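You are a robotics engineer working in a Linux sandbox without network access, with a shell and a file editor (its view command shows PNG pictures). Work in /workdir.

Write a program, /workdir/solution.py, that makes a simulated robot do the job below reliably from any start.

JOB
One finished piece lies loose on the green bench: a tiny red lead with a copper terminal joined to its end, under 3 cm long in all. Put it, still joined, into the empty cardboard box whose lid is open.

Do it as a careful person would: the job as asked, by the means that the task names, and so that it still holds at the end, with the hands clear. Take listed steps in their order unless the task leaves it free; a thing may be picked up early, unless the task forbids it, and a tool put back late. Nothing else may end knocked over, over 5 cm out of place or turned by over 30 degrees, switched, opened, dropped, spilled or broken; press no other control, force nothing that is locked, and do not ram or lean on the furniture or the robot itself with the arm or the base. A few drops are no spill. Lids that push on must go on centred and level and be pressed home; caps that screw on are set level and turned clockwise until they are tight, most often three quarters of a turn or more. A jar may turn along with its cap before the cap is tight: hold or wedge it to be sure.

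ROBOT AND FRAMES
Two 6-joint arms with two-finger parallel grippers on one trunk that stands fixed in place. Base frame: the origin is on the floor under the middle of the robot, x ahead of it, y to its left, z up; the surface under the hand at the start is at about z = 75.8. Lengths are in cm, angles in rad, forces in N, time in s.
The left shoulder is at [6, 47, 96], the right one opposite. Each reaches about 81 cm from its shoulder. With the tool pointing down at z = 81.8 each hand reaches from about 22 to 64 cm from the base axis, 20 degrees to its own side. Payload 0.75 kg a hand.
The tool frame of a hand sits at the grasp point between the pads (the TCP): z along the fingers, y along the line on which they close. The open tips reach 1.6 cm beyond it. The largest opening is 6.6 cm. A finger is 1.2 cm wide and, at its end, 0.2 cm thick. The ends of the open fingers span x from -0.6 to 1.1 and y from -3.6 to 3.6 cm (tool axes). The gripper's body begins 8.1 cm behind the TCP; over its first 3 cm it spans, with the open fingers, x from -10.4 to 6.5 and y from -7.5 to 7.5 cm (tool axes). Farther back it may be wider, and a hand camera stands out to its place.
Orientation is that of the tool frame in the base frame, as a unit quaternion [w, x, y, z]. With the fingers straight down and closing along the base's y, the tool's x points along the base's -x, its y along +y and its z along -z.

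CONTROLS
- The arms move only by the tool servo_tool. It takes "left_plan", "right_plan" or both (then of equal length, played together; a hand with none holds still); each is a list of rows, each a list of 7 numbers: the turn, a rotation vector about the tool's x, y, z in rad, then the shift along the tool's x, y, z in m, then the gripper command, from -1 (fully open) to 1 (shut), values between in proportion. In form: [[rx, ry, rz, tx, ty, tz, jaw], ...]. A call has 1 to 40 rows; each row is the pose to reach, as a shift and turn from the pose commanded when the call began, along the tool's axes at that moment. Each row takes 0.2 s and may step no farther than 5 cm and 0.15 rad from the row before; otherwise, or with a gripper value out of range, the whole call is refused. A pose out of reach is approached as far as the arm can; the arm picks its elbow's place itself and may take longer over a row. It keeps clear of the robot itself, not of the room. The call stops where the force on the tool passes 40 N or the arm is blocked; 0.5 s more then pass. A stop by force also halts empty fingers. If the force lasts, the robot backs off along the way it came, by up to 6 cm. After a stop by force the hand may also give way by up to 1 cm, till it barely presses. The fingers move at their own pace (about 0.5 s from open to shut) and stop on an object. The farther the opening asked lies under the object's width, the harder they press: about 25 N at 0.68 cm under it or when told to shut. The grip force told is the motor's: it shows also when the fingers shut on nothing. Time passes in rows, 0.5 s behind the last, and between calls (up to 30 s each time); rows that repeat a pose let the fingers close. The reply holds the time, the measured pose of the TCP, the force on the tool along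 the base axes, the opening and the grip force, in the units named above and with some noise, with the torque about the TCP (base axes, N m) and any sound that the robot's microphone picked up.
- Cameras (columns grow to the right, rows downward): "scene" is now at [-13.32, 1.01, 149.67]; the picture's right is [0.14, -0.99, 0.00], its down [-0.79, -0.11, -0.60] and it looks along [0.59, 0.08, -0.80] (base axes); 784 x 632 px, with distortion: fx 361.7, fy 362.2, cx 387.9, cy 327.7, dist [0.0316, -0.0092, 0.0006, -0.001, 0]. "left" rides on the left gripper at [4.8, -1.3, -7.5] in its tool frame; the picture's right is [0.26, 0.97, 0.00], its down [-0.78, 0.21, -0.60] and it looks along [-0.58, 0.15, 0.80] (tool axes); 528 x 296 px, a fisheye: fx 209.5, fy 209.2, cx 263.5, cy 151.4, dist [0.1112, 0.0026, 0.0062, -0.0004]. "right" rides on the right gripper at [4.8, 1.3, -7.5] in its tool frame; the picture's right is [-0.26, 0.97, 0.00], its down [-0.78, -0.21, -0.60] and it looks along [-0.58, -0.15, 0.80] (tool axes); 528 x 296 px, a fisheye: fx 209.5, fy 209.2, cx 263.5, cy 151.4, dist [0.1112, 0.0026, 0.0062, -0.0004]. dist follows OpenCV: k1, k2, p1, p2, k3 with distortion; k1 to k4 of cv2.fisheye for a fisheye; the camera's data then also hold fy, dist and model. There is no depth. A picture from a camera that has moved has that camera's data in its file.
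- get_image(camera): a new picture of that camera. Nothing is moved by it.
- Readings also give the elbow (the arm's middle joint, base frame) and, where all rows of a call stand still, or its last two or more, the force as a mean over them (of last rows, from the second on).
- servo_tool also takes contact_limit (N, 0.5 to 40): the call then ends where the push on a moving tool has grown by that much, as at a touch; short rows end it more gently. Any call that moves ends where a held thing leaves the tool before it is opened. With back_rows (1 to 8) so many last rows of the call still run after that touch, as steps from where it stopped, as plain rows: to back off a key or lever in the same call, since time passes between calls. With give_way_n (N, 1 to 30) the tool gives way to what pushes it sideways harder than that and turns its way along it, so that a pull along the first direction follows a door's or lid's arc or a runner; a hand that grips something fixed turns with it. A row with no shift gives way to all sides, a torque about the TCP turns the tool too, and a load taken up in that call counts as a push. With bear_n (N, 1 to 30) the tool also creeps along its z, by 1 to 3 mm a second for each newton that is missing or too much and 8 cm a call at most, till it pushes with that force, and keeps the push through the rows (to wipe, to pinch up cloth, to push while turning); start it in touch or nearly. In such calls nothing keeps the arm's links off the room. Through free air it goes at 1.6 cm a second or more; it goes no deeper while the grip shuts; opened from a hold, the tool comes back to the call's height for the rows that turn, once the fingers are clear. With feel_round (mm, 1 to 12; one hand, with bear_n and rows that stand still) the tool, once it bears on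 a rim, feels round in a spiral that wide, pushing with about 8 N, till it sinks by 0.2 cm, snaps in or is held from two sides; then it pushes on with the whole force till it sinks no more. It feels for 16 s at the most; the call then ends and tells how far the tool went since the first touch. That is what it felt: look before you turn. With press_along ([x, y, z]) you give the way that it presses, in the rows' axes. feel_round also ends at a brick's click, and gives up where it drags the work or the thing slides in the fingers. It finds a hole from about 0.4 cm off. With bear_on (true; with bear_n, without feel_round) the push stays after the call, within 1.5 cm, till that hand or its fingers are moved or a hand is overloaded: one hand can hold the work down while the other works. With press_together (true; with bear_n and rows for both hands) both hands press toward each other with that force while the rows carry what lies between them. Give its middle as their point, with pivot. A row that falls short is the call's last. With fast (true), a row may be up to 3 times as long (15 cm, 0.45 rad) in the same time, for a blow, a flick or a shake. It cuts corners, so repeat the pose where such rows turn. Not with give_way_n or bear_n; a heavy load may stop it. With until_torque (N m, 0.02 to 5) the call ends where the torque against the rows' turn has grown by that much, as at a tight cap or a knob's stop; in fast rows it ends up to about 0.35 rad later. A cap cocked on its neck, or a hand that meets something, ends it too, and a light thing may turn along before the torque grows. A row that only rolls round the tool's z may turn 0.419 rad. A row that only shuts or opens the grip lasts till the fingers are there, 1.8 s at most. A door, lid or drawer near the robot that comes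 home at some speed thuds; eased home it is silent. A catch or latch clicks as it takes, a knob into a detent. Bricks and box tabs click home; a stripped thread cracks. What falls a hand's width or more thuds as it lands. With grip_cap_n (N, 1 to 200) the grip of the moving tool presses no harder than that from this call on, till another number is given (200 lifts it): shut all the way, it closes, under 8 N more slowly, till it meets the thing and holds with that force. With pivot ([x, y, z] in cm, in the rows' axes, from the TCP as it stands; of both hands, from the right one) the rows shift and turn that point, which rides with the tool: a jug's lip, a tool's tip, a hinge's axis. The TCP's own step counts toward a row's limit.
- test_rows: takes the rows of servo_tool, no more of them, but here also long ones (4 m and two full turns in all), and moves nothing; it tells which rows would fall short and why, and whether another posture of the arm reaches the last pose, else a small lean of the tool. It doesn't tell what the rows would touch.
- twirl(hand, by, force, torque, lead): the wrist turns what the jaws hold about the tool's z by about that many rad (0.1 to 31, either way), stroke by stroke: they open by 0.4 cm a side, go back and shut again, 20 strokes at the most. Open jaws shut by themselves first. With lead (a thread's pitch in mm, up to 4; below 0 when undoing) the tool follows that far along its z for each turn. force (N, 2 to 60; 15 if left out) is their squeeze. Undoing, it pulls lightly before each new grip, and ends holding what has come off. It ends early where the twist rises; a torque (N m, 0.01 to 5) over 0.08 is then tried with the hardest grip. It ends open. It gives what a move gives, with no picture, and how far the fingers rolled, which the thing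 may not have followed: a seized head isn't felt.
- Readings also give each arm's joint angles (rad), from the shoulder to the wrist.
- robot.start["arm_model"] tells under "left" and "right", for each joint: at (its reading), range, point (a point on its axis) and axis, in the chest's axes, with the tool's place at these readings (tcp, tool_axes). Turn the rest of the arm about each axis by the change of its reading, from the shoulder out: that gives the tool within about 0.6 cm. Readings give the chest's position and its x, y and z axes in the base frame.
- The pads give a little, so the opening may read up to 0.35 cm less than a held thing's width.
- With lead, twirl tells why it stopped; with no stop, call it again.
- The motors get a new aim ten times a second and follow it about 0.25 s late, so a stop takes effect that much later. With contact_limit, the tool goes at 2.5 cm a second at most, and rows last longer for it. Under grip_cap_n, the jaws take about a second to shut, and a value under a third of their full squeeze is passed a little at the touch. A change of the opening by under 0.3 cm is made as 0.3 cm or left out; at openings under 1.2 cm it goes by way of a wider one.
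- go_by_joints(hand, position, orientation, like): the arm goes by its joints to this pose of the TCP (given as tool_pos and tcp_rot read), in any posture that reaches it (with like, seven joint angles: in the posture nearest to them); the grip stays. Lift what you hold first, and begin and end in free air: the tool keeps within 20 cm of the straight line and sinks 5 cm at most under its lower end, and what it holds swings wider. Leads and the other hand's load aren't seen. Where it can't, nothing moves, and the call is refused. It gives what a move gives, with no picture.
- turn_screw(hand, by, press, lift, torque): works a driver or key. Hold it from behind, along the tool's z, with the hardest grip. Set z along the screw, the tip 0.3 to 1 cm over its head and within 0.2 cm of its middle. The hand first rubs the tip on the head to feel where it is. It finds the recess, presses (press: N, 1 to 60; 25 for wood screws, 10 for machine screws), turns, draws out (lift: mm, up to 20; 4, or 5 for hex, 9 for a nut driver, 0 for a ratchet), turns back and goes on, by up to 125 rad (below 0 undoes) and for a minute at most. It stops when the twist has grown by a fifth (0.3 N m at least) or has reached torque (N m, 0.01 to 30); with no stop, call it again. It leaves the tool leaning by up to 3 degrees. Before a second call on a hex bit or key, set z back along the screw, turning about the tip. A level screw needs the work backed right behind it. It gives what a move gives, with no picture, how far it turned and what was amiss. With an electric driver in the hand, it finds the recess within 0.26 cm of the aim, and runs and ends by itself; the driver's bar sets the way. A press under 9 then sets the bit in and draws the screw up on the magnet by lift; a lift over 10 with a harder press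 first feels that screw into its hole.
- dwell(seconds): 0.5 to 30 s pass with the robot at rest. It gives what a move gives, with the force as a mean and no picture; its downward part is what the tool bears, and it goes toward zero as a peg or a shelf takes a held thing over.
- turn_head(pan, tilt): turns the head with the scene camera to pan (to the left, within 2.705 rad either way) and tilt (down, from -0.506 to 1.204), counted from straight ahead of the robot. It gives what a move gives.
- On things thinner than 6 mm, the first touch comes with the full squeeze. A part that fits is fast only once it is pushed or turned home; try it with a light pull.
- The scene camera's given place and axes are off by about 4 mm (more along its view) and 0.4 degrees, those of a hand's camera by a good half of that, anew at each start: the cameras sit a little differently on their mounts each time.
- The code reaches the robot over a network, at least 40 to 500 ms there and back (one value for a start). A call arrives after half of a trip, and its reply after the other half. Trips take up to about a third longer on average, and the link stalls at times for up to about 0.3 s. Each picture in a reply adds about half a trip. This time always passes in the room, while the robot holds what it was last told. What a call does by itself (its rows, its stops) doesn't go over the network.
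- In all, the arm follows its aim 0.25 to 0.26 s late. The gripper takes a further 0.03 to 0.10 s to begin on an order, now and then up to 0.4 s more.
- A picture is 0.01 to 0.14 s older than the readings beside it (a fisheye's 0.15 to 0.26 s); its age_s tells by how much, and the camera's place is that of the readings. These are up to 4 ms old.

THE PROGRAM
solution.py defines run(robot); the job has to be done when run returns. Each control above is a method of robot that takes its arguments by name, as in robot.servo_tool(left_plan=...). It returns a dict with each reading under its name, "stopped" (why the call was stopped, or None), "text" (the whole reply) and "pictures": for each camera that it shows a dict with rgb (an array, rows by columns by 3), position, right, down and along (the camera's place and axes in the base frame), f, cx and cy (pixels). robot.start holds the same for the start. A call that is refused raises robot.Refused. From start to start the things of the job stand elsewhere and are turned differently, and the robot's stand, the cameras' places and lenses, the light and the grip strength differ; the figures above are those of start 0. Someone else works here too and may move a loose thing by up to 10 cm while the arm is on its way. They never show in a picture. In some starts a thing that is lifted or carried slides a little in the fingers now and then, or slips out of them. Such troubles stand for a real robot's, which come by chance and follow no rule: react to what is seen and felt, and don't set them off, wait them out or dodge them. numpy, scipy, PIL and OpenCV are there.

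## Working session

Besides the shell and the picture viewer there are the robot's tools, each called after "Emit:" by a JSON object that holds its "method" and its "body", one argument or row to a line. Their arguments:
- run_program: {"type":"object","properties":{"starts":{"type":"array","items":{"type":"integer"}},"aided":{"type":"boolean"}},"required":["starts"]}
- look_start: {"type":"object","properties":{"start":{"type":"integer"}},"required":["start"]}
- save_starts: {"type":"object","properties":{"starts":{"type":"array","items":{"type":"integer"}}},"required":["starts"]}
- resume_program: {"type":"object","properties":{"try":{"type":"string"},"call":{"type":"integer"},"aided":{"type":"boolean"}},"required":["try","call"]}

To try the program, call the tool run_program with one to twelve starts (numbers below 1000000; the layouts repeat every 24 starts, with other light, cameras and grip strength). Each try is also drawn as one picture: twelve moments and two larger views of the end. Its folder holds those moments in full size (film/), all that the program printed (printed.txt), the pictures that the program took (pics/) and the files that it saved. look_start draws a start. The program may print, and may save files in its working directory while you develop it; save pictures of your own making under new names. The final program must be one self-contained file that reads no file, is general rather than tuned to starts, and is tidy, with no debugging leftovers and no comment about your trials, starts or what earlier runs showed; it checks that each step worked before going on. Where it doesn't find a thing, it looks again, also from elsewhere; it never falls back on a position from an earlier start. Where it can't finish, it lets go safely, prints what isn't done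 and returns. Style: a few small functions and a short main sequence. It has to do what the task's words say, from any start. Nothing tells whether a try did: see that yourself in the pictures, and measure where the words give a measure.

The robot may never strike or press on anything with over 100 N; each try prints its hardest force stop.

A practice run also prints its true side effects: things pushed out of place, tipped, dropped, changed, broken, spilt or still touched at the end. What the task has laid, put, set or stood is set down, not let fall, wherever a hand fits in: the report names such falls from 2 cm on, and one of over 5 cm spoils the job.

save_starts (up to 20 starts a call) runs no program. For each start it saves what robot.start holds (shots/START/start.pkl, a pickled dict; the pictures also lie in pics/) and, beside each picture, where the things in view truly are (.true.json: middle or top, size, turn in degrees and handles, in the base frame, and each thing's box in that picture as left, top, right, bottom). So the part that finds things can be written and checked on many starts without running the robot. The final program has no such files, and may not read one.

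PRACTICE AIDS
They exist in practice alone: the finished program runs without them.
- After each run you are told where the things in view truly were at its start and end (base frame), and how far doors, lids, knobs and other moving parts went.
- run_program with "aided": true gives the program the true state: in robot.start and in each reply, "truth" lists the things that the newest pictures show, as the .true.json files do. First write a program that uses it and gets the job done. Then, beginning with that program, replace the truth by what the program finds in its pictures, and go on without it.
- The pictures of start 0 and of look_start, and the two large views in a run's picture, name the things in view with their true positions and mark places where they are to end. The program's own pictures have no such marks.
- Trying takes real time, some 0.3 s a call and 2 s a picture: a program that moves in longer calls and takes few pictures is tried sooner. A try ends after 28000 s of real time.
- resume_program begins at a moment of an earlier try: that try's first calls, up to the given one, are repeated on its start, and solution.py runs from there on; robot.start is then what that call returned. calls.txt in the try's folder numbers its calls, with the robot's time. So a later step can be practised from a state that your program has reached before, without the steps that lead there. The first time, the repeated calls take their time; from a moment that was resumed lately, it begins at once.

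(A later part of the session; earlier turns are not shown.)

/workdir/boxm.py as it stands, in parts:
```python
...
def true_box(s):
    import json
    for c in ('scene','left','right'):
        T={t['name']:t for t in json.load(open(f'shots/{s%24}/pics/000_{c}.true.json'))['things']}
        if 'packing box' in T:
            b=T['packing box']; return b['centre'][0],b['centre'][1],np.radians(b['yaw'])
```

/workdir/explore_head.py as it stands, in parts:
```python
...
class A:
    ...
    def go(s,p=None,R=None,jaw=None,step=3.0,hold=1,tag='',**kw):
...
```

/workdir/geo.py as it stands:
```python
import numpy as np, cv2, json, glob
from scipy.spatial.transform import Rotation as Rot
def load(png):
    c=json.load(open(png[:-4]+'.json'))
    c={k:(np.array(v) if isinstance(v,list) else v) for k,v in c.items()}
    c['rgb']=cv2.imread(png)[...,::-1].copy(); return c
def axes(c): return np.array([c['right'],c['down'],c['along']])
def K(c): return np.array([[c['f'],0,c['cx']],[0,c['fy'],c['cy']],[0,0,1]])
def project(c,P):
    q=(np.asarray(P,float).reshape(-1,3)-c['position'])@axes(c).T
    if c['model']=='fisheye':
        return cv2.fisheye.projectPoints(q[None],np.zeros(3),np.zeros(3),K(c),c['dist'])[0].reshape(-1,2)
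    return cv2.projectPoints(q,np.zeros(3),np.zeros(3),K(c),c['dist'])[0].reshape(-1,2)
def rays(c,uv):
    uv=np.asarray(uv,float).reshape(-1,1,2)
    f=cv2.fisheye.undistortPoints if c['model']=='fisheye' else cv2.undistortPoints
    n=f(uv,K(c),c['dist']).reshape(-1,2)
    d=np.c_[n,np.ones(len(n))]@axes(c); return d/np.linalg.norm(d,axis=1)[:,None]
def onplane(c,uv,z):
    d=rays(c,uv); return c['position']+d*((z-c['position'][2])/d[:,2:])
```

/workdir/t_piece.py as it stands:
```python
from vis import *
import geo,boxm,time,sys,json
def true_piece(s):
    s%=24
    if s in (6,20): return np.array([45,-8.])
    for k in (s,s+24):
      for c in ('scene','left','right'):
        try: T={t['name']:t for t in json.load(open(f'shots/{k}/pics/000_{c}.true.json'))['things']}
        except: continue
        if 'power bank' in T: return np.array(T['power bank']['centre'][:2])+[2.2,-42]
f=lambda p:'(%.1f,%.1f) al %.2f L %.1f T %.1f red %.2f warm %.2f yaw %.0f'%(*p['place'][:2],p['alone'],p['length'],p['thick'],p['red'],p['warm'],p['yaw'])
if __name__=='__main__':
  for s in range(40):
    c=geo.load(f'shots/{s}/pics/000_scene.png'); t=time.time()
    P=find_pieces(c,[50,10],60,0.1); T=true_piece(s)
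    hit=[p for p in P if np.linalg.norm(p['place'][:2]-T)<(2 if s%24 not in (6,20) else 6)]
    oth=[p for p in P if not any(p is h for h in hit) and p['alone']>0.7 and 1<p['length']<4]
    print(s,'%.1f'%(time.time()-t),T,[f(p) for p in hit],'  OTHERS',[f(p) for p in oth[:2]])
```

```bash
cd /workdir; cat > core.py <<'E'
"""Pick the tiny lead with its terminal off the green bench and set it down in the open box.

Lengths are in cm, angles in rad, and places in the base frame unless stated otherwise.
A hand pose is six numbers: the middle of the fingertips (3), the hand's yaw, and its lean
(a rotation vector about the base's x and y).
"""
from collections import namedtuple
from itertools import product

import cv2
import numpy as np
from scipy.optimize import least_squares
from scipy.spatial.transform import Rotation

BENCH_Z = 76.0
PIECE_Z = BENCH_Z + 0.2
CARRY_Z = BENCH_Z + 17.0

# The box in its own frame: origin under its middle, y towards the hinge of the lid.
HALF_WIDTH, HALF_LENGTH, RIM = 4.5, 7.5, 6.5
HINGE = np.array([0.0, HALF_LENGTH, RIM])
LID_AXES = Rotation.from_euler("x", 30, degrees=True).as_matrix()
LID_LENGTH, FLAP = 15.0, 1.4

SHOULDERS = {"left": np.array([6.0, 47.0, 96.0]), "right": np.array([6.0, -47.0, 96.0])}
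TIP = np.array([0.25, 0.0, 1.6])  # middle of the fingertips in the tool frame
TIP_TO_WRIST, WRIST_REACH = 21.6, 59.5
MAX_ROLL, MAX_LEAN = 2.5, 0.6
GRASP_GAP, RELEASE_GAP, FULL_GAP = 2.0, 1.3, 6.6
# Rail, cameras and wrist of the hand: least x, greatest x, half width in y, distance behind the tips.
HAND_BLOCKS = ((-2.6, 2.0, 7.5, 8.6), (0.0, 6.4, 2.2, 8.5), (-11.3, 0.0, 2.6, 9.9), (-3.7, 3.3, 3.5, 9.5))
# How far a hand may truly be turned (3) and shifted (3) from its readings.
HAND_SPREAD = np.array([0.05, 0.05, 0.05, 0.8, 0.8, 0.4])

Box = namedtuple("Box", "x y yaw")
Piece = namedtuple("Piece", "place yaw redness")


# ---------------------------------------------------------------- geometry

def turn(vector):
    return Rotation.from_rotvec(vector).as_matrix()


def yaw_turn(angle):
    return turn([0.0, 0.0, angle])


def unit(vectors):
    return vectors / np.linalg.norm(vectors, axis=-1, keepdims=True)


def bearing(vectors):
    return np.arctan2(vectors[..., 1], vectors[..., 0])


def wrap(angle, period=2 * np.pi):
    return (angle + period / 2) % period - period / 2


def lattice(*values):
    return np.array(list(product(*values)), float)


def from_box(box, points):
    return np.asarray(points) @ yaw_turn(box.yaw).T + [box.x, box.y, BENCH_Z]


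def to_box(box, points):
    return (np.asarray(points) - [box.x, box.y, BENCH_Z]) @ yaw_turn(box.yaw)


def from_lid(points):
    return points @ LID_AXES.T + HINGE


def hand_axes(poses):
    lean, yaw = poses[..., [4, 5, 5]] * [1, 1, 0], poses[..., [3, 3, 3]] * [0, 0, 1]
    return turn(lean) @ turn(yaw) @ np.diag([-1.0, 1.0, -1.0])


# ---------------------------------------------------------------- cameras

def picture(robot, camera):
    return robot.get_image(camera=camera)["pictures"][camera]


def view_axes(pic):
    return np.array([pic["right"], pic["down"], pic["along"]])


def project(pic, points):
    """Pixel columns and rows of points; far outside the picture for points that it can't show."""
    x, y, z = np.moveaxis((points - pic["position"]) @ view_axes(pic).T, -1, 0)
    k, side = pic["dist"], np.hypot(x, y) + 1e-9
    angle = np.minimum(np.arctan2(side, z), 1.5)
    if pic["model"] == "fisheye":
        radius = angle * np.polyval([*k[3::-1], 1.0], angle ** 2)
    else:
        radius = np.tan(angle) * np.polyval([k[4], k[1], k[0], 1.0], np.tan(angle) ** 2)
    pixels = pic["cx"] + pic["f"] * radius * x / side, pic["cy"] + pic["fy"] * radius * y / side
    return np.float32(np.where(angle < 1.05, pixels, -1e4))


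def sample(pic, image, points):
    """Values of an image of this camera at a two-dimensional array of points."""
    return cv2.remap(image, *project(pic, points), cv2.INTER_LINEAR)


def rays(pic, pixels):
    lens = np.array([[pic["f"], 0, pic["cx"]], [0, pic["fy"], pic["cy"]], [0, 0, 1]])
    undistort = cv2.fisheye.undistortPoints if pic["model"] == "fisheye" else cv2.undistortPoints
    flat = undistort(np.float64(pixels).reshape(-1, 1, 2), lens, np.float64(pic["dist"])).reshape(-1, 2)
    return unit(np.c_[flat, np.ones(len(flat))] @ view_axes(pic))


def hsv(rgb):
    return cv2.split(cv2.cvtColor(np.float32(rgb) / 255, cv2.COLOR_RGB2HSV))


def is_bench(rgb):
    hue, sat, val = hsv(rgb)
    return (hue > 110) & (hue < 180) & (sat > 0.2) & (val > 0.14)


def is_card(rgb):
    hue, sat, val = hsv(rgb)
    return ((hue > 35) & (hue < 85) & (sat > 0.2) & (val > 0.35)) | ((val > 0.9) & (sat <= 0.2))


def square(size):
    return np.ones((size, size), np.uint8)


# ---------------------------------------------------------------- seeing the box

def box_guesses(pic):
    """Rough poses that put card over the body and the open lid, and bench around the foot."""
    rgb = cv2.GaussianBlur(pic["rgb"], (0, 0), 0.8)
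    card, bench = np.float32(is_card(rgb)), np.float32(is_bench(rgb))
    across, along = np.linspace(-3.9, 3.9, 3), np.linspace(-6.9, 6.9, 5)
    tests = ((0.5, card - bench, lattice(across, along, [0.5, RIM])),
             (0.4, card - bench, from_lid(lattice(across, np.linspace(2, LID_LENGTH - 0.6, 5), [0]))),
             (0.3, bench, np.r_[lattice([-6.5, 6.5], along, [0]), lattice(across, [-9.5], [0])]))
    middles = lattice(np.arange(15, 76), np.arange(-45, 46), [BENCH_Z])
    middles = middles[sample(pic, card, middles[:, None] + [0, 0, RIM])[:, 0] > 0.5]
    guesses = []
    for yaw in np.radians(np.arange(0, 360, 7.5)) if len(middles) else []:
        scores = sum(weight * sample(pic, image, middles[:, None] + points @ yaw_turn(yaw).T).mean(1)
                     for weight, image, points in tests)
        guesses.append((scores.max(), Box(*middles[scores.argmax(), :2], yaw)))
    return [box for score, box in sorted(guesses, reverse=True)[:8] if score > 0.65]


def card_border(pic):
    """Rays through the pixels that are halfway up a step from bench to card."""
    rgb = cv2.GaussianBlur(pic["rgb"], (0, 0), 0.8)
    red = np.float32(rgb[..., 0])
    level = red - (cv2.dilate(red, square(7)) + cv2.erode(red, square(7))) / 2
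    near_both = np.all([cv2.dilate(cv2.erode(np.uint8(mask), square(3)), square(9))
                        for mask in (is_card(rgb), is_bench(rgb))], 0)
    pixels = []
    for right, down in ((1, 0), (0, 1)):
        beside = np.roll(level, (-down, -right), (0, 1))
        rows, cols = np.nonzero((near_both & (level * beside < 0))[:-1, :-1])
        share = level[rows, cols] / (level - beside)[rows, cols]
        pixels.extend(np.c_[cols + right * share, rows + down * share])
    return rays(pic, pixels[::2]) if pixels else np.zeros((0, 3))


def outline_misses(box, eye, directions):
    """The angle by which each ray from the eye passes outside the box and its lid (inside: below zero)."""
    sides = [-HALF_WIDTH, HALF_WIDTH]
    misses = []
    for part in (lattice(sides, [-HALF_LENGTH, HALF_LENGTH], [0, RIM]),
                 from_lid(lattice(sides, [0, LID_LENGTH], [0])),
                 from_lid(lattice(sides, [LID_LENGTH], [0, FLAP]))):
        corners = unit(from_box(box, part) - eye)
        normals = unit(np.cross(corners[:, None], corners)[~np.eye(len(corners), dtype=bool)])
        outline = normals[(normals @ corners.T).max(1) < 1e-9]
        misses.append((directions @ outline.T).max(1))
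    return np.min(misses, 0)


def estimate(misfit, mean, doubt, tolerances=(None,)):
    """Least squares with a prior. With tolerances, ever narrower ones, outliers are let go."""
    weights = np.linalg.cholesky(np.linalg.inv(doubt)).T

    def errors(change, tolerance):
        miss = misfit(mean + change)
        return np.r_[miss if tolerance is None else 0.5 * miss / np.hypot(miss, tolerance), weights @ change]

    change = np.zeros(len(mean))
    for tolerance in tolerances:
        fit = least_squares(errors, change, x_scale=np.sqrt(np.diag(doubt)), args=(tolerance,), max_nfev=25)
        change = fit.x
    return mean + change, np.linalg.inv(fit.jac.T @ fit.jac), 2 * fit.cost


def find_box(robot, last=None):
    """The open box as the scene camera sees it, or None. The last known pose is one more guess."""
    pic = picture(robot, "scene")
    border, pixel = card_border(pic), 1 / pic["f"]

    def misses(values):
        return outline_misses(Box(*values[:3]), pic["position"] + [0, 0, values[3]], border)

    best, best_match = None, 40
    for guess in ([last] if last else []) + box_guesses(pic):
        values, _, _ = estimate(misses, np.r_[guess, 0], np.diag([2, 2, 0.1, 0.4]) ** 2, (4 * pixel, 1.5 * pixel))
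        match = np.sum(np.abs(misses(values)) < 1.5 * pixel)
        if match > best_match:
            best, best_match = Box(*values[:3]), match
    return best


# ---------------------------------------------------------------- seeing the piece

def top_view(pic, middle, span, step):
    """The picture laid flat at the height of the piece, and the place of each of its pixels."""
    ticks = np.arange(-span, span, step)
    places = np.stack(np.broadcast_arrays(middle[0] + ticks[:, None], middle[1] + ticks, PIECE_Z), -1)
    return np.float32(sample(pic, pic["rgb"], places)), places


def find_pieces(pic, middle, span, step):
    """Slivers with a red part that lie on the bench within span of middle, reddest first."""
    top, places = top_view(pic, middle, span, step)
    bench = np.float32(is_bench(top))
    bench_share = cv2.GaussianBlur(bench, (0, 0), 0.8 / step)
    ground = cv2.GaussianBlur(top * bench[..., None], (0, 0), 0.8 / step) / (bench_share[..., None] + 1e-3)
    excess = cv2.GaussianBlur(top - ground, (0, 0), 0.08 / step) / (ground[..., 1:2] + 20)
    # Red is measured off the plane of the bench's colour and the greys, so shade and glints don't count.
    red = np.sum(excess * unit(np.cross(ground + [0, 1, 0], [1, 1, 1])), -1)
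    warm = excess[..., 0] * (bench_share > 0.3)
    blobs = np.uint8(warm > np.maximum(0.12, 0.3 * cv2.dilate(warm, square(int(0.8 / step)))))
    blobs = cv2.morphologyEx(blobs, cv2.MORPH_CLOSE, square(int(0.15 / step) * 2 + 1))
    _, labels, stats, _ = cv2.connectedComponentsWithStats(blobs)
    pieces = []
    for label in np.nonzero(np.abs(stats[:, cv2.CC_STAT_AREA] * step ** 2 - 1.5) < 1.2)[0]:
        blob = labels == label
        points, redness = places[blob], red[blob]
        sizes, axes = np.linalg.eigh(np.cov(points[:, :2].T))
        thickness, length = np.sqrt(12 * np.abs(sizes))
        if 1.6 < length < 3.3 and thickness < 1.1 and redness.max() > 0.08:
            sleeve = points[redness > 0.5 * redness.max()].mean(0)
            pieces.append(Piece((points.mean(0) + sleeve) / 2, bearing(axes[:, 1]), redness.max()))
    return sorted(pieces, key=lambda piece: -piece.redness)


# ---------------------------------------------------------------- one arm

class Arm:
    """An arm, with a running estimate of how far its hand truly is from where it is read."""

    def __init__(self, robot, side):
        self.robot, self.side = robot, side
        self.readings = robot.start
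        self.gap = FULL_GAP
        self.error, self.doubt = np.zeros(6), np.diag(HAND_SPREAD ** 2)

    def reading(self, name):
        return self.readings[f"{self.side}_{name}"]

    def read_hand(self):
        """The fingertips' middle and the tool's axes, as the motors tell them."""
        axes = Rotation.from_quat(np.roll(self.reading("tcp_rot"), -1)).as_matrix()
        return self.reading("tool_pos") + axes @ TIP, axes

    def wrist(self, poses):
        """From the shoulder to the wrist, with the hand truly at these poses."""
        fingers = hand_axes(poses)[..., 2] @ turn(self.error[:3])
        return poses[..., :3] - self.error[3:] - TIP_TO_WRIST * fingers - SHOULDERS[self.side]

    def pose(self):
        tip, axes = self.read_hand()
        axes = turn(self.error[:3]) @ axes
        lean = Rotation.align_vectors([axes[:, 2]], [[0, 0, -1]])[0].as_rotvec()
        pose = np.r_[tip + self.error[3:], bearing(-turn(-lean) @ axes[:, 0]), lean[:2]]
        ahead = bearing(self.wrist(pose))
        pose[3] = ahead + wrap(pose[3] - ahead)
        return pose

    def raised(self, pose, z):
        """The pose drawn back along its fingers to height z, leaning more where reach demands it."""
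        fingers = hand_axes(pose)[:, 2]
        pose = np.r_[pose[:3] + fingers * (z - pose[2]) / fingers[2], pose[3:]]
        for _ in range(80):
            wrist = self.wrist(pose)
            if np.linalg.norm(wrist) > WRIST_REACH + 0.1:
                pose[4:] += 0.01 * unit(np.array([wrist[1], -wrist[0]]))
        return pose

    def move(self, goal, step=3.0, rest=1, **limits):
        """Go straight to a pose, with the fingers at self.gap. False if the move was stopped."""
        start = self.pose()
        travel = max(np.linalg.norm(goal[:3] - start[:3]), 28 * np.linalg.norm(goal[3:] - start[3:]))
        count = int(travel / step) + 1
        if count > 24:
            return all(self.move(pose, step, rest, **limits) for pose in ((start + goal) / 2, goal))
        path = np.r_[np.linspace(start, goal, count + 1)[1:], np.tile(goal, (rest, 1))]
        tip, axes = self.read_hand()
        turns = axes.T @ turn(-self.error[:3]) @ hand_axes(path)
        shifts = (path[:, :3] - self.error[3:] - tip) @ axes + TIP - turns @ TIP
        jaws = np.full(len(path), 1 - 2 * self.gap / FULL_GAP)
        rows = np.c_[Rotation.from_matrix(turns).as_rotvec(), shifts / 100, jaws]
        self.readings = self.robot.servo_tool(**{f"{self.side}_plan": rows.tolist()}, **limits)
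        self.doubt += (1 - np.exp(-travel / 80)) * (np.diag(HAND_SPREAD ** 2) - self.doubt)
        return not self.readings["stopped"]

    def settle(self, goal, within):
        """Move, and move again while the soft joints leave the hand farther off than within."""
        for _ in range(4):
            if not self.move(goal):
                return False
            if np.linalg.norm((self.pose() - goal) * [1, 1, 0.5, 5, 8, 8]) < within:
                break
        return True

    def grip(self, gap, sink=0.0):
        self.gap = gap
        self.move(self.pose() - [0, 0, sink, 0, 0, 0], rest=4)

    def holds(self):
        return self.gap == 0 and 0.08 < self.reading("finger_gap") < 0.8

    def corrected(self, pic, error):
        """The picture of this hand's camera, placed as it is if the hand is off by error."""
        tip, spin = self.read_hand()[0], turn(error[:3])
        axes = {name: spin @ pic[name] for name in ("right", "down", "along")}
        return {**pic, **axes, "position": tip + error[3:] + spin @ (pic["position"] - tip)}

    def look(self):
        return self.corrected(picture(self.robot, self.side), self.error)

    def align_to_piece(self, piece):
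        """Correct the hand's pose by the sight of the piece. False if it isn't where it should be."""
        raw = picture(self.robot, self.side)
        pic = self.corrected(raw, self.error)
        seen = find_pieces(pic, piece.place, 7, 0.04)
        if not seen or abs(wrap(seen[0].yaw - piece.yaw, np.pi)) > 0.35:
            return False
        pixel = project(pic, seen[0].place)
        error, doubt, surprise = estimate(
            lambda error: (pinhole(self.corrected(raw, error), piece.place) - pinhole(pic, seen[0].place)) * 120,
            self.error, self.doubt)
        if surprise < 16:
            self.error, self.doubt = error, doubt
        return surprise < 16

    def align_to_box(self, box):
        """Correct the hand's pose by the outline of the box. False if it isn't where it should be."""
        raw = picture(self.robot, self.side)
        border, pixel = card_border(raw), 1 / raw["f"]

        def misses(error):
            return outline_misses(box, self.corrected(raw, error)["position"], border @ turn(error[:3]).T)

        border = border[np.abs(misses(self.error)) < 0.2]
        error, doubt, _ = estimate(misses, self.error, self.doubt, np.array([16, 8, 4, 2]) * pixel)
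        matched = np.abs(misses(error)) < 2.5 * pixel
        if matched.sum() < max(50, 0.5 * len(border)) or np.any(np.abs(error) > 4 * HAND_SPREAD):
            return False
        self.error, self.doubt = error, doubt
        return True


def pinhole(pic, point):
    seen = view_axes(pic) @ (point - pic["position"])
    return seen[:2] / seen[2]


# ---------------------------------------------------------------- planning

def box_shell(box):
    """Points on the walls and the lid of the box."""
    across, along = np.linspace(-HALF_WIDTH, HALF_WIDTH, 10), np.linspace(-HALF_LENGTH, HALF_LENGTH, 16)
    heights, up_lid = [2.5, 4.5, RIM], np.linspace(1, LID_LENGTH, 15)
    walls = np.r_[lattice(across[[0, -1]], along, heights), lattice(across, along[[0, -1]], heights)]
    lid = np.r_[lattice(across[::3], up_lid, [0]), lattice(across, [LID_LENGTH], [0, FLAP])]
    return from_box(box, np.r_[walls, from_lid(lid)])


def clearance(poses, gap, points):
    """Room between the points and the hand as it comes in along its fingers to each pose."""
    x, y, z = np.moveaxis(np.float32((points - poses[:, None, :3]) @ hand_axes(poses)), -1, 0)
    y, taper = np.abs(y), 0.4 * np.clip(-z, 0, 6.2)
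    parts = [(np.abs(x) - 0.6 - taper, y - gap / 2 - 0.25 - taper, z)]
    parts += [(np.maximum(low - x, x - high), y - half, 1.3 * (z + behind)) for low, high, half, behind in HAND_BLOCKS]
    room = [np.linalg.norm(np.maximum(part, 0), axis=0) + np.minimum(np.max(part, 0), 0) for part in parts]
    return np.min(room, axis=(0, 2))


def crowding(room, wanted):
    return 1.5 * np.maximum(wanted - room, 0) ** 2 / wanted + 4 * np.maximum(0.7 - room, 0)


def best_pose(arm, low, high, cost):
    """The cheapest pose between two places that the arm can take, and its cost, by a narrowing search."""
    yaw_now = arm.pose()[3]

    def total(poses):
        wrist = arm.wrist(poses)
        excess = (np.linalg.norm(wrist, axis=1) - WRIST_REACH,
                  10 * (np.abs(poses[:, 3] - bearing(wrist)) - MAX_ROLL),
                  20 * (np.hypot(poses[:, 4], poses[:, 5]) - MAX_LEAN))
        return cost(poses) + 8 * np.maximum(excess, 0).sum(0) + 0.12 * np.abs(poses[:, 3] - yaw_now)

    ahead, groups = bearing(low - SHOULDERS[arm.side]), np.arange(10)
    low, high = np.r_[low, ahead - MAX_ROLL, -MAX_LEAN, -MAX_LEAN], np.r_[high, ahead + MAX_ROLL, MAX_LEAN, MAX_LEAN]
    random = np.random.default_rng(0)
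    poses = random.uniform(low, high, (len(groups), 150, 6))
    poses[..., 3] = np.linspace(low[3], high[3], len(groups))[:, None]
    for scatter in np.geomspace(0.12, 0.003, 30):
        costs = total(poses.reshape(-1, 6)).reshape(len(groups), -1)
        best = poses[groups, costs.argmin(1)]
        poses = np.clip(best[:, None] + scatter * (high - low) * random.normal(size=(len(groups), 40, 6)), low, high)
        poses[:, 0] = best
    return best[costs.min(1).argmin()], costs.min()


def plan_grasp(arm, piece, box):
    """Pose and cost for taking the piece across its length, clear of the box."""
    shell, place = box_shell(box), np.r_[piece.place[:2], BENCH_Z]

    def cost(poses):
        askew, lean = wrap(poses[:, 3] - piece.yaw, np.pi), np.hypot(poses[:, 4], poses[:, 5])
        return crowding(clearance(poses, GRASP_GAP, shell), 3.0) + 8 * askew ** 2 + 2 * lean + 10 * lean ** 2

    return best_pose(arm, place, place, cost)


def plan_release(arm, box):
    """Pose and cost for letting go on the floor of the box, or just over it if the hand can't fit."""
    shell = box_shell(box)

    def cost(poses):
        spot, lean = to_box(box, poses[:, :3]), np.hypot(poses[:, 4], poses[:, 5])
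        stray = np.maximum(np.abs(spot[:, :2]) - [HALF_WIDTH - 2.2, HALF_LENGTH - 3.0], 0).sum(1)
        return (crowding(clearance(poses, RELEASE_GAP, shell), 2.0) + 10 * stray + 1.5 * (spot[:, 2] - 0.5)
                + lean + 2 * lean ** 2 + 0.05 * np.hypot(spot[:, 0], spot[:, 1]))

    return best_pose(arm, from_box(box, [0, 0, 0.5]) - [5, 5, 0], from_box(box, [0, 0, 1.5]) + [5, 5, 0], cost)


# ---------------------------------------------------------------- steps

def withdraw(arm):
    if arm.pose()[2] < CARRY_Z - 1:
        return arm.move(arm.raised(arm.pose(), CARRY_Z), step=2.0)
    return True


def park(arm):
    """Take the hand up and to its own side, out of the scene camera's way."""
    withdraw(arm)
    arm.gap = GRASP_GAP
    arm.move(np.array([23.0, 0.87 * SHOULDERS[arm.side][1], BENCH_Z + 30, 0, 0, 0]), step=4.0, rest=0)


def lower(arm, pose, deepest, slack):
    """Go down along the fingers till a touch. A stop more than slack over the pose is tried again."""
    for _ in range(4):
        free = arm.move(arm.raised(pose, deepest), step=0.45, rest=0, contact_limit=4)
        if free or arm.pose()[2] < pose[2] + slack or (arm.gap == 0 and not arm.holds()):
            break


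def touch_bench(arm, grasp):
    """Rest the fingertips on the bench, and take the hand's height from that."""
    lower(arm, grasp, BENCH_Z - 1.5, 0.7)
    slope = np.abs(hand_axes(arm.pose())[2])
    height = BENCH_Z + 0.55 * slope[0] + arm.gap / 2 * slope[1] - arm.read_hand()[0][2]
    arm.error, arm.doubt, surprise = estimate(lambda error: (error[5:] - height) / 0.1, arm.error, arm.doubt)
    return surprise < 16


def pick(arm, piece, box):
    """Come down on the piece by sight, grip it and lift it. False if that didn't work."""
    grasp, _ = plan_grasp(arm, piece, box)
    if not (arm.settle(arm.raised(grasp, CARRY_Z), 1.5) and arm.align_to_piece(piece)):
        return False
    for height, within in ((9.0, 1.0), (4.0, 0.5), (1.5, 0.3)):
        if height > 3:
            grasp, _ = plan_grasp(arm, piece, box)
        if not (arm.settle(arm.raised(grasp, BENCH_Z + height), within) and arm.align_to_piece(piece)):
            return False
    for _ in range(3):
        arm.settle(arm.raised(grasp, BENCH_Z + 1.2), 0.3)
        if not (touch_bench(arm, grasp) and arm.align_to_piece(piece)):
            return False
        off = (arm.pose() - grasp)[:3] @ yaw_turn(grasp[3])
        if abs(off[0]) < 0.45 and abs(off[1]) < 0.5:
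            arm.grip(0, sink=0.2 + abs(hand_axes(grasp)[2, 1]))
            return arm.holds() and withdraw(arm) and arm.holds()
        arm.move(arm.raised(arm.pose(), BENCH_Z + 3))
    return False


def put_in_box(arm, box):
    release, _ = plan_release(arm, box)
    if not (arm.settle(arm.raised(release, CARRY_Z), 1.5) and arm.align_to_box(box)):
        return False
    release, _ = plan_release(arm, box)
    for height, within in ((RIM + 5, 0.8), (RIM + 1.5, 0.4)):
        if not (arm.settle(arm.raised(release, BENCH_Z + height), within) and arm.align_to_box(box)):
            return False
    release, _ = plan_release(arm, box)
    if not arm.settle(arm.raised(release, BENCH_Z + RIM - 2), 0.3):
        return False
    lower(arm, release, release[2], 0.4)
    arm.look()
    arm.grip(RELEASE_GAP)
    arm.look()
    arm.move(arm.raised(arm.pose(), BENCH_Z + 5), step=1.0)
    arm.look()
    withdraw(arm)
    arm.look()
    return True


def run(robot):
    arms = [Arm(robot, side) for side in SHOULDERS]
    robot.turn_head(pan=0.0, tilt=0.95)
    box = None
    for _ in range(4):
        for arm in arms:
            park(arm)
        box = find_box(robot, box)
        pieces = find_pieces(picture(robot, "scene"), box, 45, 0.1)
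        if not pieces:
            break
        piece = pieces[0]
        arm = min(arms, key=lambda arm: plan_grasp(arm, piece, box)[1] + plan_release(arm, box)[1])
        if pick(arm, piece, box):
            box = find_box(robot, box)
            if put_in_box(arm, box):
                park(arm)
                return
E
cat > debug_tail.py <<'E'


# ================================================================ debug wrapper
import functools, pickle
np.set_printoptions(suppress=True, precision=2, linewidth=200)
_N = [0]; _LOG = []
def _f(v):
    if isinstance(v, Box): return 'Box(%.2f,%.2f,%.1f)' % (v.x, v.y, np.degrees(v.yaw))
    if isinstance(v, Piece): return 'Piece(%.2f,%.2f,yaw %.0f,red %.2f)' % (*v.place[:2], np.degrees(v.yaw), v.redness)
    if isinstance(v, Arm): return v.side
    if isinstance(v, np.ndarray) and v.shape == (6,): return str(np.r_[v[:3], np.degrees(v[3:]).round(1)])
    if isinstance(v, (list, tuple)): return '[' + ', '.join(_f(x) for x in v[:5]) + ']'
    if isinstance(v, dict): return 'pic'
    if isinstance(v, float): return '%.2f' % v
    if isinstance(v, _Proxy): return ''
    return str(v)
def _trace(f, extra=None):
    @functools.wraps(f)
    def g(*a, **k):
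        r = f(*a, **k)
        print('#%d %s(%s) -> %s %s' % (_N[0], f.__name__, ', '.join(_f(x) for x in a), _f(r), extra(*a) if extra else ''))
        return r
    return g
class _Proxy:
    def __init__(s, r): s.r = r; s.start = r.start; s.Refused = r.Refused; s.last = None
    def __getattr__(s, n):
        def call(**k):
            r = getattr(s.r, n)(**k); _N[0] += 1
            if r.get('truth'):
                t = [(x['name'].split()[-1], x['centre'], x.get('yaw') if x['name'] == 'packing box' else '') for x in r['truth'] if x['name'] in ('joined copper terminal', 'joined red lead', 'packing box')]
                if n == 'get_image' and t != s.last: print('      truth', t); s.last = t
            if n == 'get_image': _LOG.append((_N[0], k['camera'], r['pictures'][k['camera']], r.get('truth'), s.__dict__.get('rd')))
            elif 'time' in r: s.rd = {a: b for a, b in r.items() if a not in ('text', 'pictures', 'truth')}
            if r.get('stopped'): print('      STOP', r['stopped'][:150])
            snd = [l for l in r['text'].split('\n') if 'sound' in l or 'hear' in l]
            if snd: print('      SOUND', snd)
            return r
        return call
_err = lambda a, *_: 'err %s %s sd %s %s' % (np.degrees(a.error[:3]).round(1), a.error[3:], np.degrees(np.sqrt(np.diag(a.doubt))[:3]).round(1), np.sqrt(np.diag(a.doubt))[3:])
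Arm.move = _trace(Arm.move, lambda a, g, *_: 'off %s F %s gap %s t %s' % (_f(a.pose() - g), a.reading('force'), a.reading('finger_gap'), a.readings['time']))
for _n in ('align_to_piece', 'align_to_box'): setattr(Arm, _n, _trace(getattr(Arm, _n), _err))
for _n in ('find_box', 'find_pieces', 'plan_grasp', 'plan_release', 'pick', 'put_in_box', 'in_box', 'piece_in_box', 'find_piece', 'hand_over', 'deliver', 'search_by_hand', 'lower', 'shows_piece', 'choose_arm', 'relay_spot', 'set_down'):
    if _n in globals(): globals()[_n] = _trace(globals()[_n])
touch_bench = _trace(touch_bench, _err)
_run = run
def run(robot):
    try: _run(_Proxy(robot))
    finally: pickle.dump(_LOG, open('log.pkl', 'wb'))
E
cat > t_scene.py <<'E'
from core import *
import geo,boxm,time
from t_piece import true_piece
class R:
    def __init__(s,c): s.c=c
    def get_image(s,camera): return {'pictures':{camera:s.c}}
for s in range(40):
    c=geo.load(f'shots/{s}/pics/000_scene.png'); t=time.time()
    b=find_box(R(c)); T=np.array(boxm.true_box(s)); t1=time.time()-t
    e=lambda b:[round(float(v),2) for v in (b.x-T[0],b.y-T[1],(np.degrees(b.yaw-T[2])+180)%360-180)]
    P=find_pieces(c,T,70,0.1)
    print(s,b and e(b),'%.1f %.1f'%(t1,time.time()-t-t1),true_piece(s),['(%.1f,%.1f) %.0f red %.2f'%(*p.place[:2],np.degrees(p.yaw)%180,p.redness) for p in P])
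E
python3 t_scene.py
```

```text
0 [0.5, 1.19, 0.16] 0.5 0.6 [37.7 -5. ] ['(76.8,89.1) 178 red 0.48', '(38.3,-4.0) 2 red 0.22', '(38.6,35.1) 71 red 0.09']
1 [-0.06, -0.08, 0.36] 0.3 0.5 [ 32.7 -10. ] ['(32.9,-10.1) 2 red 0.15']
2 [0.55, 0.47, -0.31] 0.3 0.5 [ 27.7 -10. ] ['(70.7,13.1) 180 red 0.32', '(28.2,-9.7) 3 red 0.20', '(52.7,71.3) 37 red 0.18']
3 [0.24, 0.39, -0.79] 0.4 0.4 [32.7 -5. ] ['(33.1,-4.6) 1 red 0.21', '(58.0,75.8) 33 red 0.17']
4 [0.1, 0.25, 0.24] 0.4 0.4 [ 32.7 -15. ] ['(45.7,53.7) 54 red 0.25', '(32.7,-14.7) 179 red 0.21', '(37.8,71.9) 155 red 0.08']
5 [-0.01, -0.21, 0.21] 0.4 0.5 [ 37.7 -10. ] ['(63.6,69.5) 46 red 0.30', '(37.9,-10.2) 178 red 0.13', '(69.8,64.8) 30 red 0.10']
6 None 0.4 0.4 [45. -8.] ['(57.9,11.6) 9 red 0.36', '(81.5,25.5) 149 red 0.35', '(45.2,-8.9) 138 red 0.08']
7 [0.6, 0.18, 0.8] 0.3 0.4 [ 32.7 -10. ] ['(58.4,70.2) 35 red 0.30', '(55.8,67.8) 41 red 0.23', '(33.2,-9.8) 179 red 0.20', '(65.8,-28.6) 4 red 0.18']
8 [0.36, -0.14, 0.09] 0.4 0.4 [ 37.7 -15. ] ['(61.4,62.2) 41 red 0.24', '(64.0,65.5) 37 red 0.22', '(38.0,-15.1) 179 red 0.14', '(57.0,19.3) 20 red 0.08']
9 [0.82, 0.71, -0.43] 0.4 0.4 [32.7 -5. ] ['(33.7,-4.3) 1 red 0.14']
10 [0.25, -0.32, -0.11] 0.3 0.5 [ 27.7 -10. ] ['(53.1,70.1) 36 red 0.23', '(27.9,-10.4) 178 red 0.14']
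11 [0.08, 0.06, -0.82] 0.4 0.4 [ 32.7 -15. ] ['(58.2,64.8) 37 red 0.54', '(55.5,62.4) 39 red 0.25', '(103.4,79.2) 78 red 0.21', '(32.7,-15.1) 179 red 0.12']
12 [-0.4, -0.1, -0.45] 0.3 0.4 [ 32.7 -15. ] ['(32.2,-15.0) 1 red 0.14']
13 [-0.2, -0.34, -0.11] 0.2 0.5 [ 32.7 -15. ] ['(32.6,-15.4) 177 red 0.21', '(80.8,-20.0) 84 red 0.09']
14 [0.41, 0.68, 0.23] 0.4 0.4 [37.7 -5. ] ['(38.2,-4.5) 2 red 0.17']
15 [0.08, -0.07, 0.23] 0.4 0.5 [ 32.7 -10. ] ['(55.3,68.1) 43 red 0.23', '(32.9,-10.1) 1 red 0.16']
16 [0.5, 0.19, 0.06] 0.4 0.4 [27.7 -5. ] ['(28.5,-4.9) 179 red 0.18']
17 [0.09, -0.0, 0.27] 0.5 0.5 [ 37.7 -15. ] ['(37.9,-14.9) 2 red 0.19']
18 [1.22, 0.08, 0.01] 0.3 0.5 [ 32.7 -10. ] ['(34.0,-10.1) 0 red 0.11']
19 [-0.15, 0.39, -0.31] 0.4 0.5 [37.7 -5. ] ['(76.8,1.4) 152 red 0.48', '(84.3,54.3) 93 red 0.32', '(37.5,-4.6) 3 red 0.15', '(61.4,74.4) 45 red 0.14']
20 [-0.17, 0.24, 0.11] 0.5 0.7 [45. -8.] ['(82.2,26.4) 149 red 0.29', '(44.0,-1.6) 137 red 0.23', '(114.3,40.4) 164 red 0.16']
21 [-0.21, -0.08, 0.53] 0.3 0.4 [ 27.7 -15. ] ['(27.9,-15.2) 2 red 0.14']
22 [0.54, -0.03, 0.64] 0.4 0.6 [ 37.7 -10. ] ['(33.2,11.4) 13 red 0.54', '(38.5,-9.9) 1 red 0.20']
23 [0.57, -0.09, -1.43] 0.4 0.5 [32.7 -5. ] ['(63.4,79.4) 78 red 0.08']
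24 [0.11, -0.65, 0.68] 0.4 0.7 [37.7 -5. ] ['(84.2,44.0) 126 red 0.28', '(82.5,-24.9) 172 red 0.21', '(30.5,88.1) 90 red 0.21', '(37.9,-5.7) 180 red 0.16', '(67.7,69.1) 24 red 0.10']
25 [0.07, -0.52, -0.36] 0.3 0.5 [ 32.7 -10. ] ['(56.3,67.3) 41 red 0.22', '(32.7,-10.6) 179 red 0.10']
26 [1.09, -0.07, 0.36] 0.3 0.6 [ 27.7 -10. ] ['(28.9,-10.3) 2 red 0.25', '(55.2,73.8) 60 red 0.19', '(64.3,-21.9) 170 red 0.10']
27 [0.06, 0.94, -0.86] 0.4 0.4 [32.7 -5. ] ['(32.9,-4.0) 1 red 0.29']
28 [0.8, 0.47, 0.7] 0.3 0.4 [ 32.7 -15. ] ['(33.7,-14.5) 1 red 0.14']
29 [0.4, 0.64, 0.7] 0.3 0.6 [ 37.7 -10. ] ['(90.2,-27.9) 14 red 0.21', '(60.9,68.4) 41 red 0.16', '(65.4,65.6) 28 red 0.15', '(38.2,-9.3) 179 red 0.15']
30 None 0.2 0.4 [45. -8.] ['(83.1,23.7) 141 red 0.31', '(44.1,-8.3) 137 red 0.19', '(75.1,32.4) 35 red 0.16']
31 [0.19, 0.65, 1.28] 0.4 0.5 [ 32.7 -10. ] ['(57.9,70.7) 35 red 0.22', '(65.8,-27.8) 4 red 0.21', '(33.0,-9.2) 179 red 0.12']
32 [0.02, -0.61, -0.11] 0.4 0.6 [ 37.7 -15. ] ['(37.5,-15.6) 178 red 0.16']
33 [0.34, 0.54, -0.23] 0.4 0.6 [32.7 -5. ] ['(32.9,-4.3) 2 red 0.08']
34 [0.21, -0.36, 0.28] 0.3 0.7 [ 27.7 -10. ] ['(27.9,-10.4) 0 red 0.11']
35 [1.19, 0.15, -1.24] 0.3 0.5 [ 32.7 -15. ] ['(33.6,-15.1) 0 red 0.22']
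36 [-0.18, -0.13, -0.24] 0.3 0.6 [ 32.7 -15. ] ['(32.7,-15.0) 180 red 0.13']
37 [-0.3, 0.33, -0.16] 0.2 0.5 [ 32.7 -15. ] ['(32.6,-14.6) 180 red 0.22']
38 [0.54, 0.26, 0.63] 0.4 0.6 [37.7 -5. ] ['(71.6,39.0) 140 red 0.29', '(61.3,22.8) 55 red 0.16', '(38.4,-4.8) 178 red 0.14']
39 [1.47, -0.42, -0.48] 0.4 0.4 [ 32.7 -10. ] ['(82.0,40.1) 115 red 0.27', '(60.0,71.0) 38 red 0.24', '(56.9,68.1) 42 red 0.19', '(34.1,-10.6) 180 red 0.18']
```

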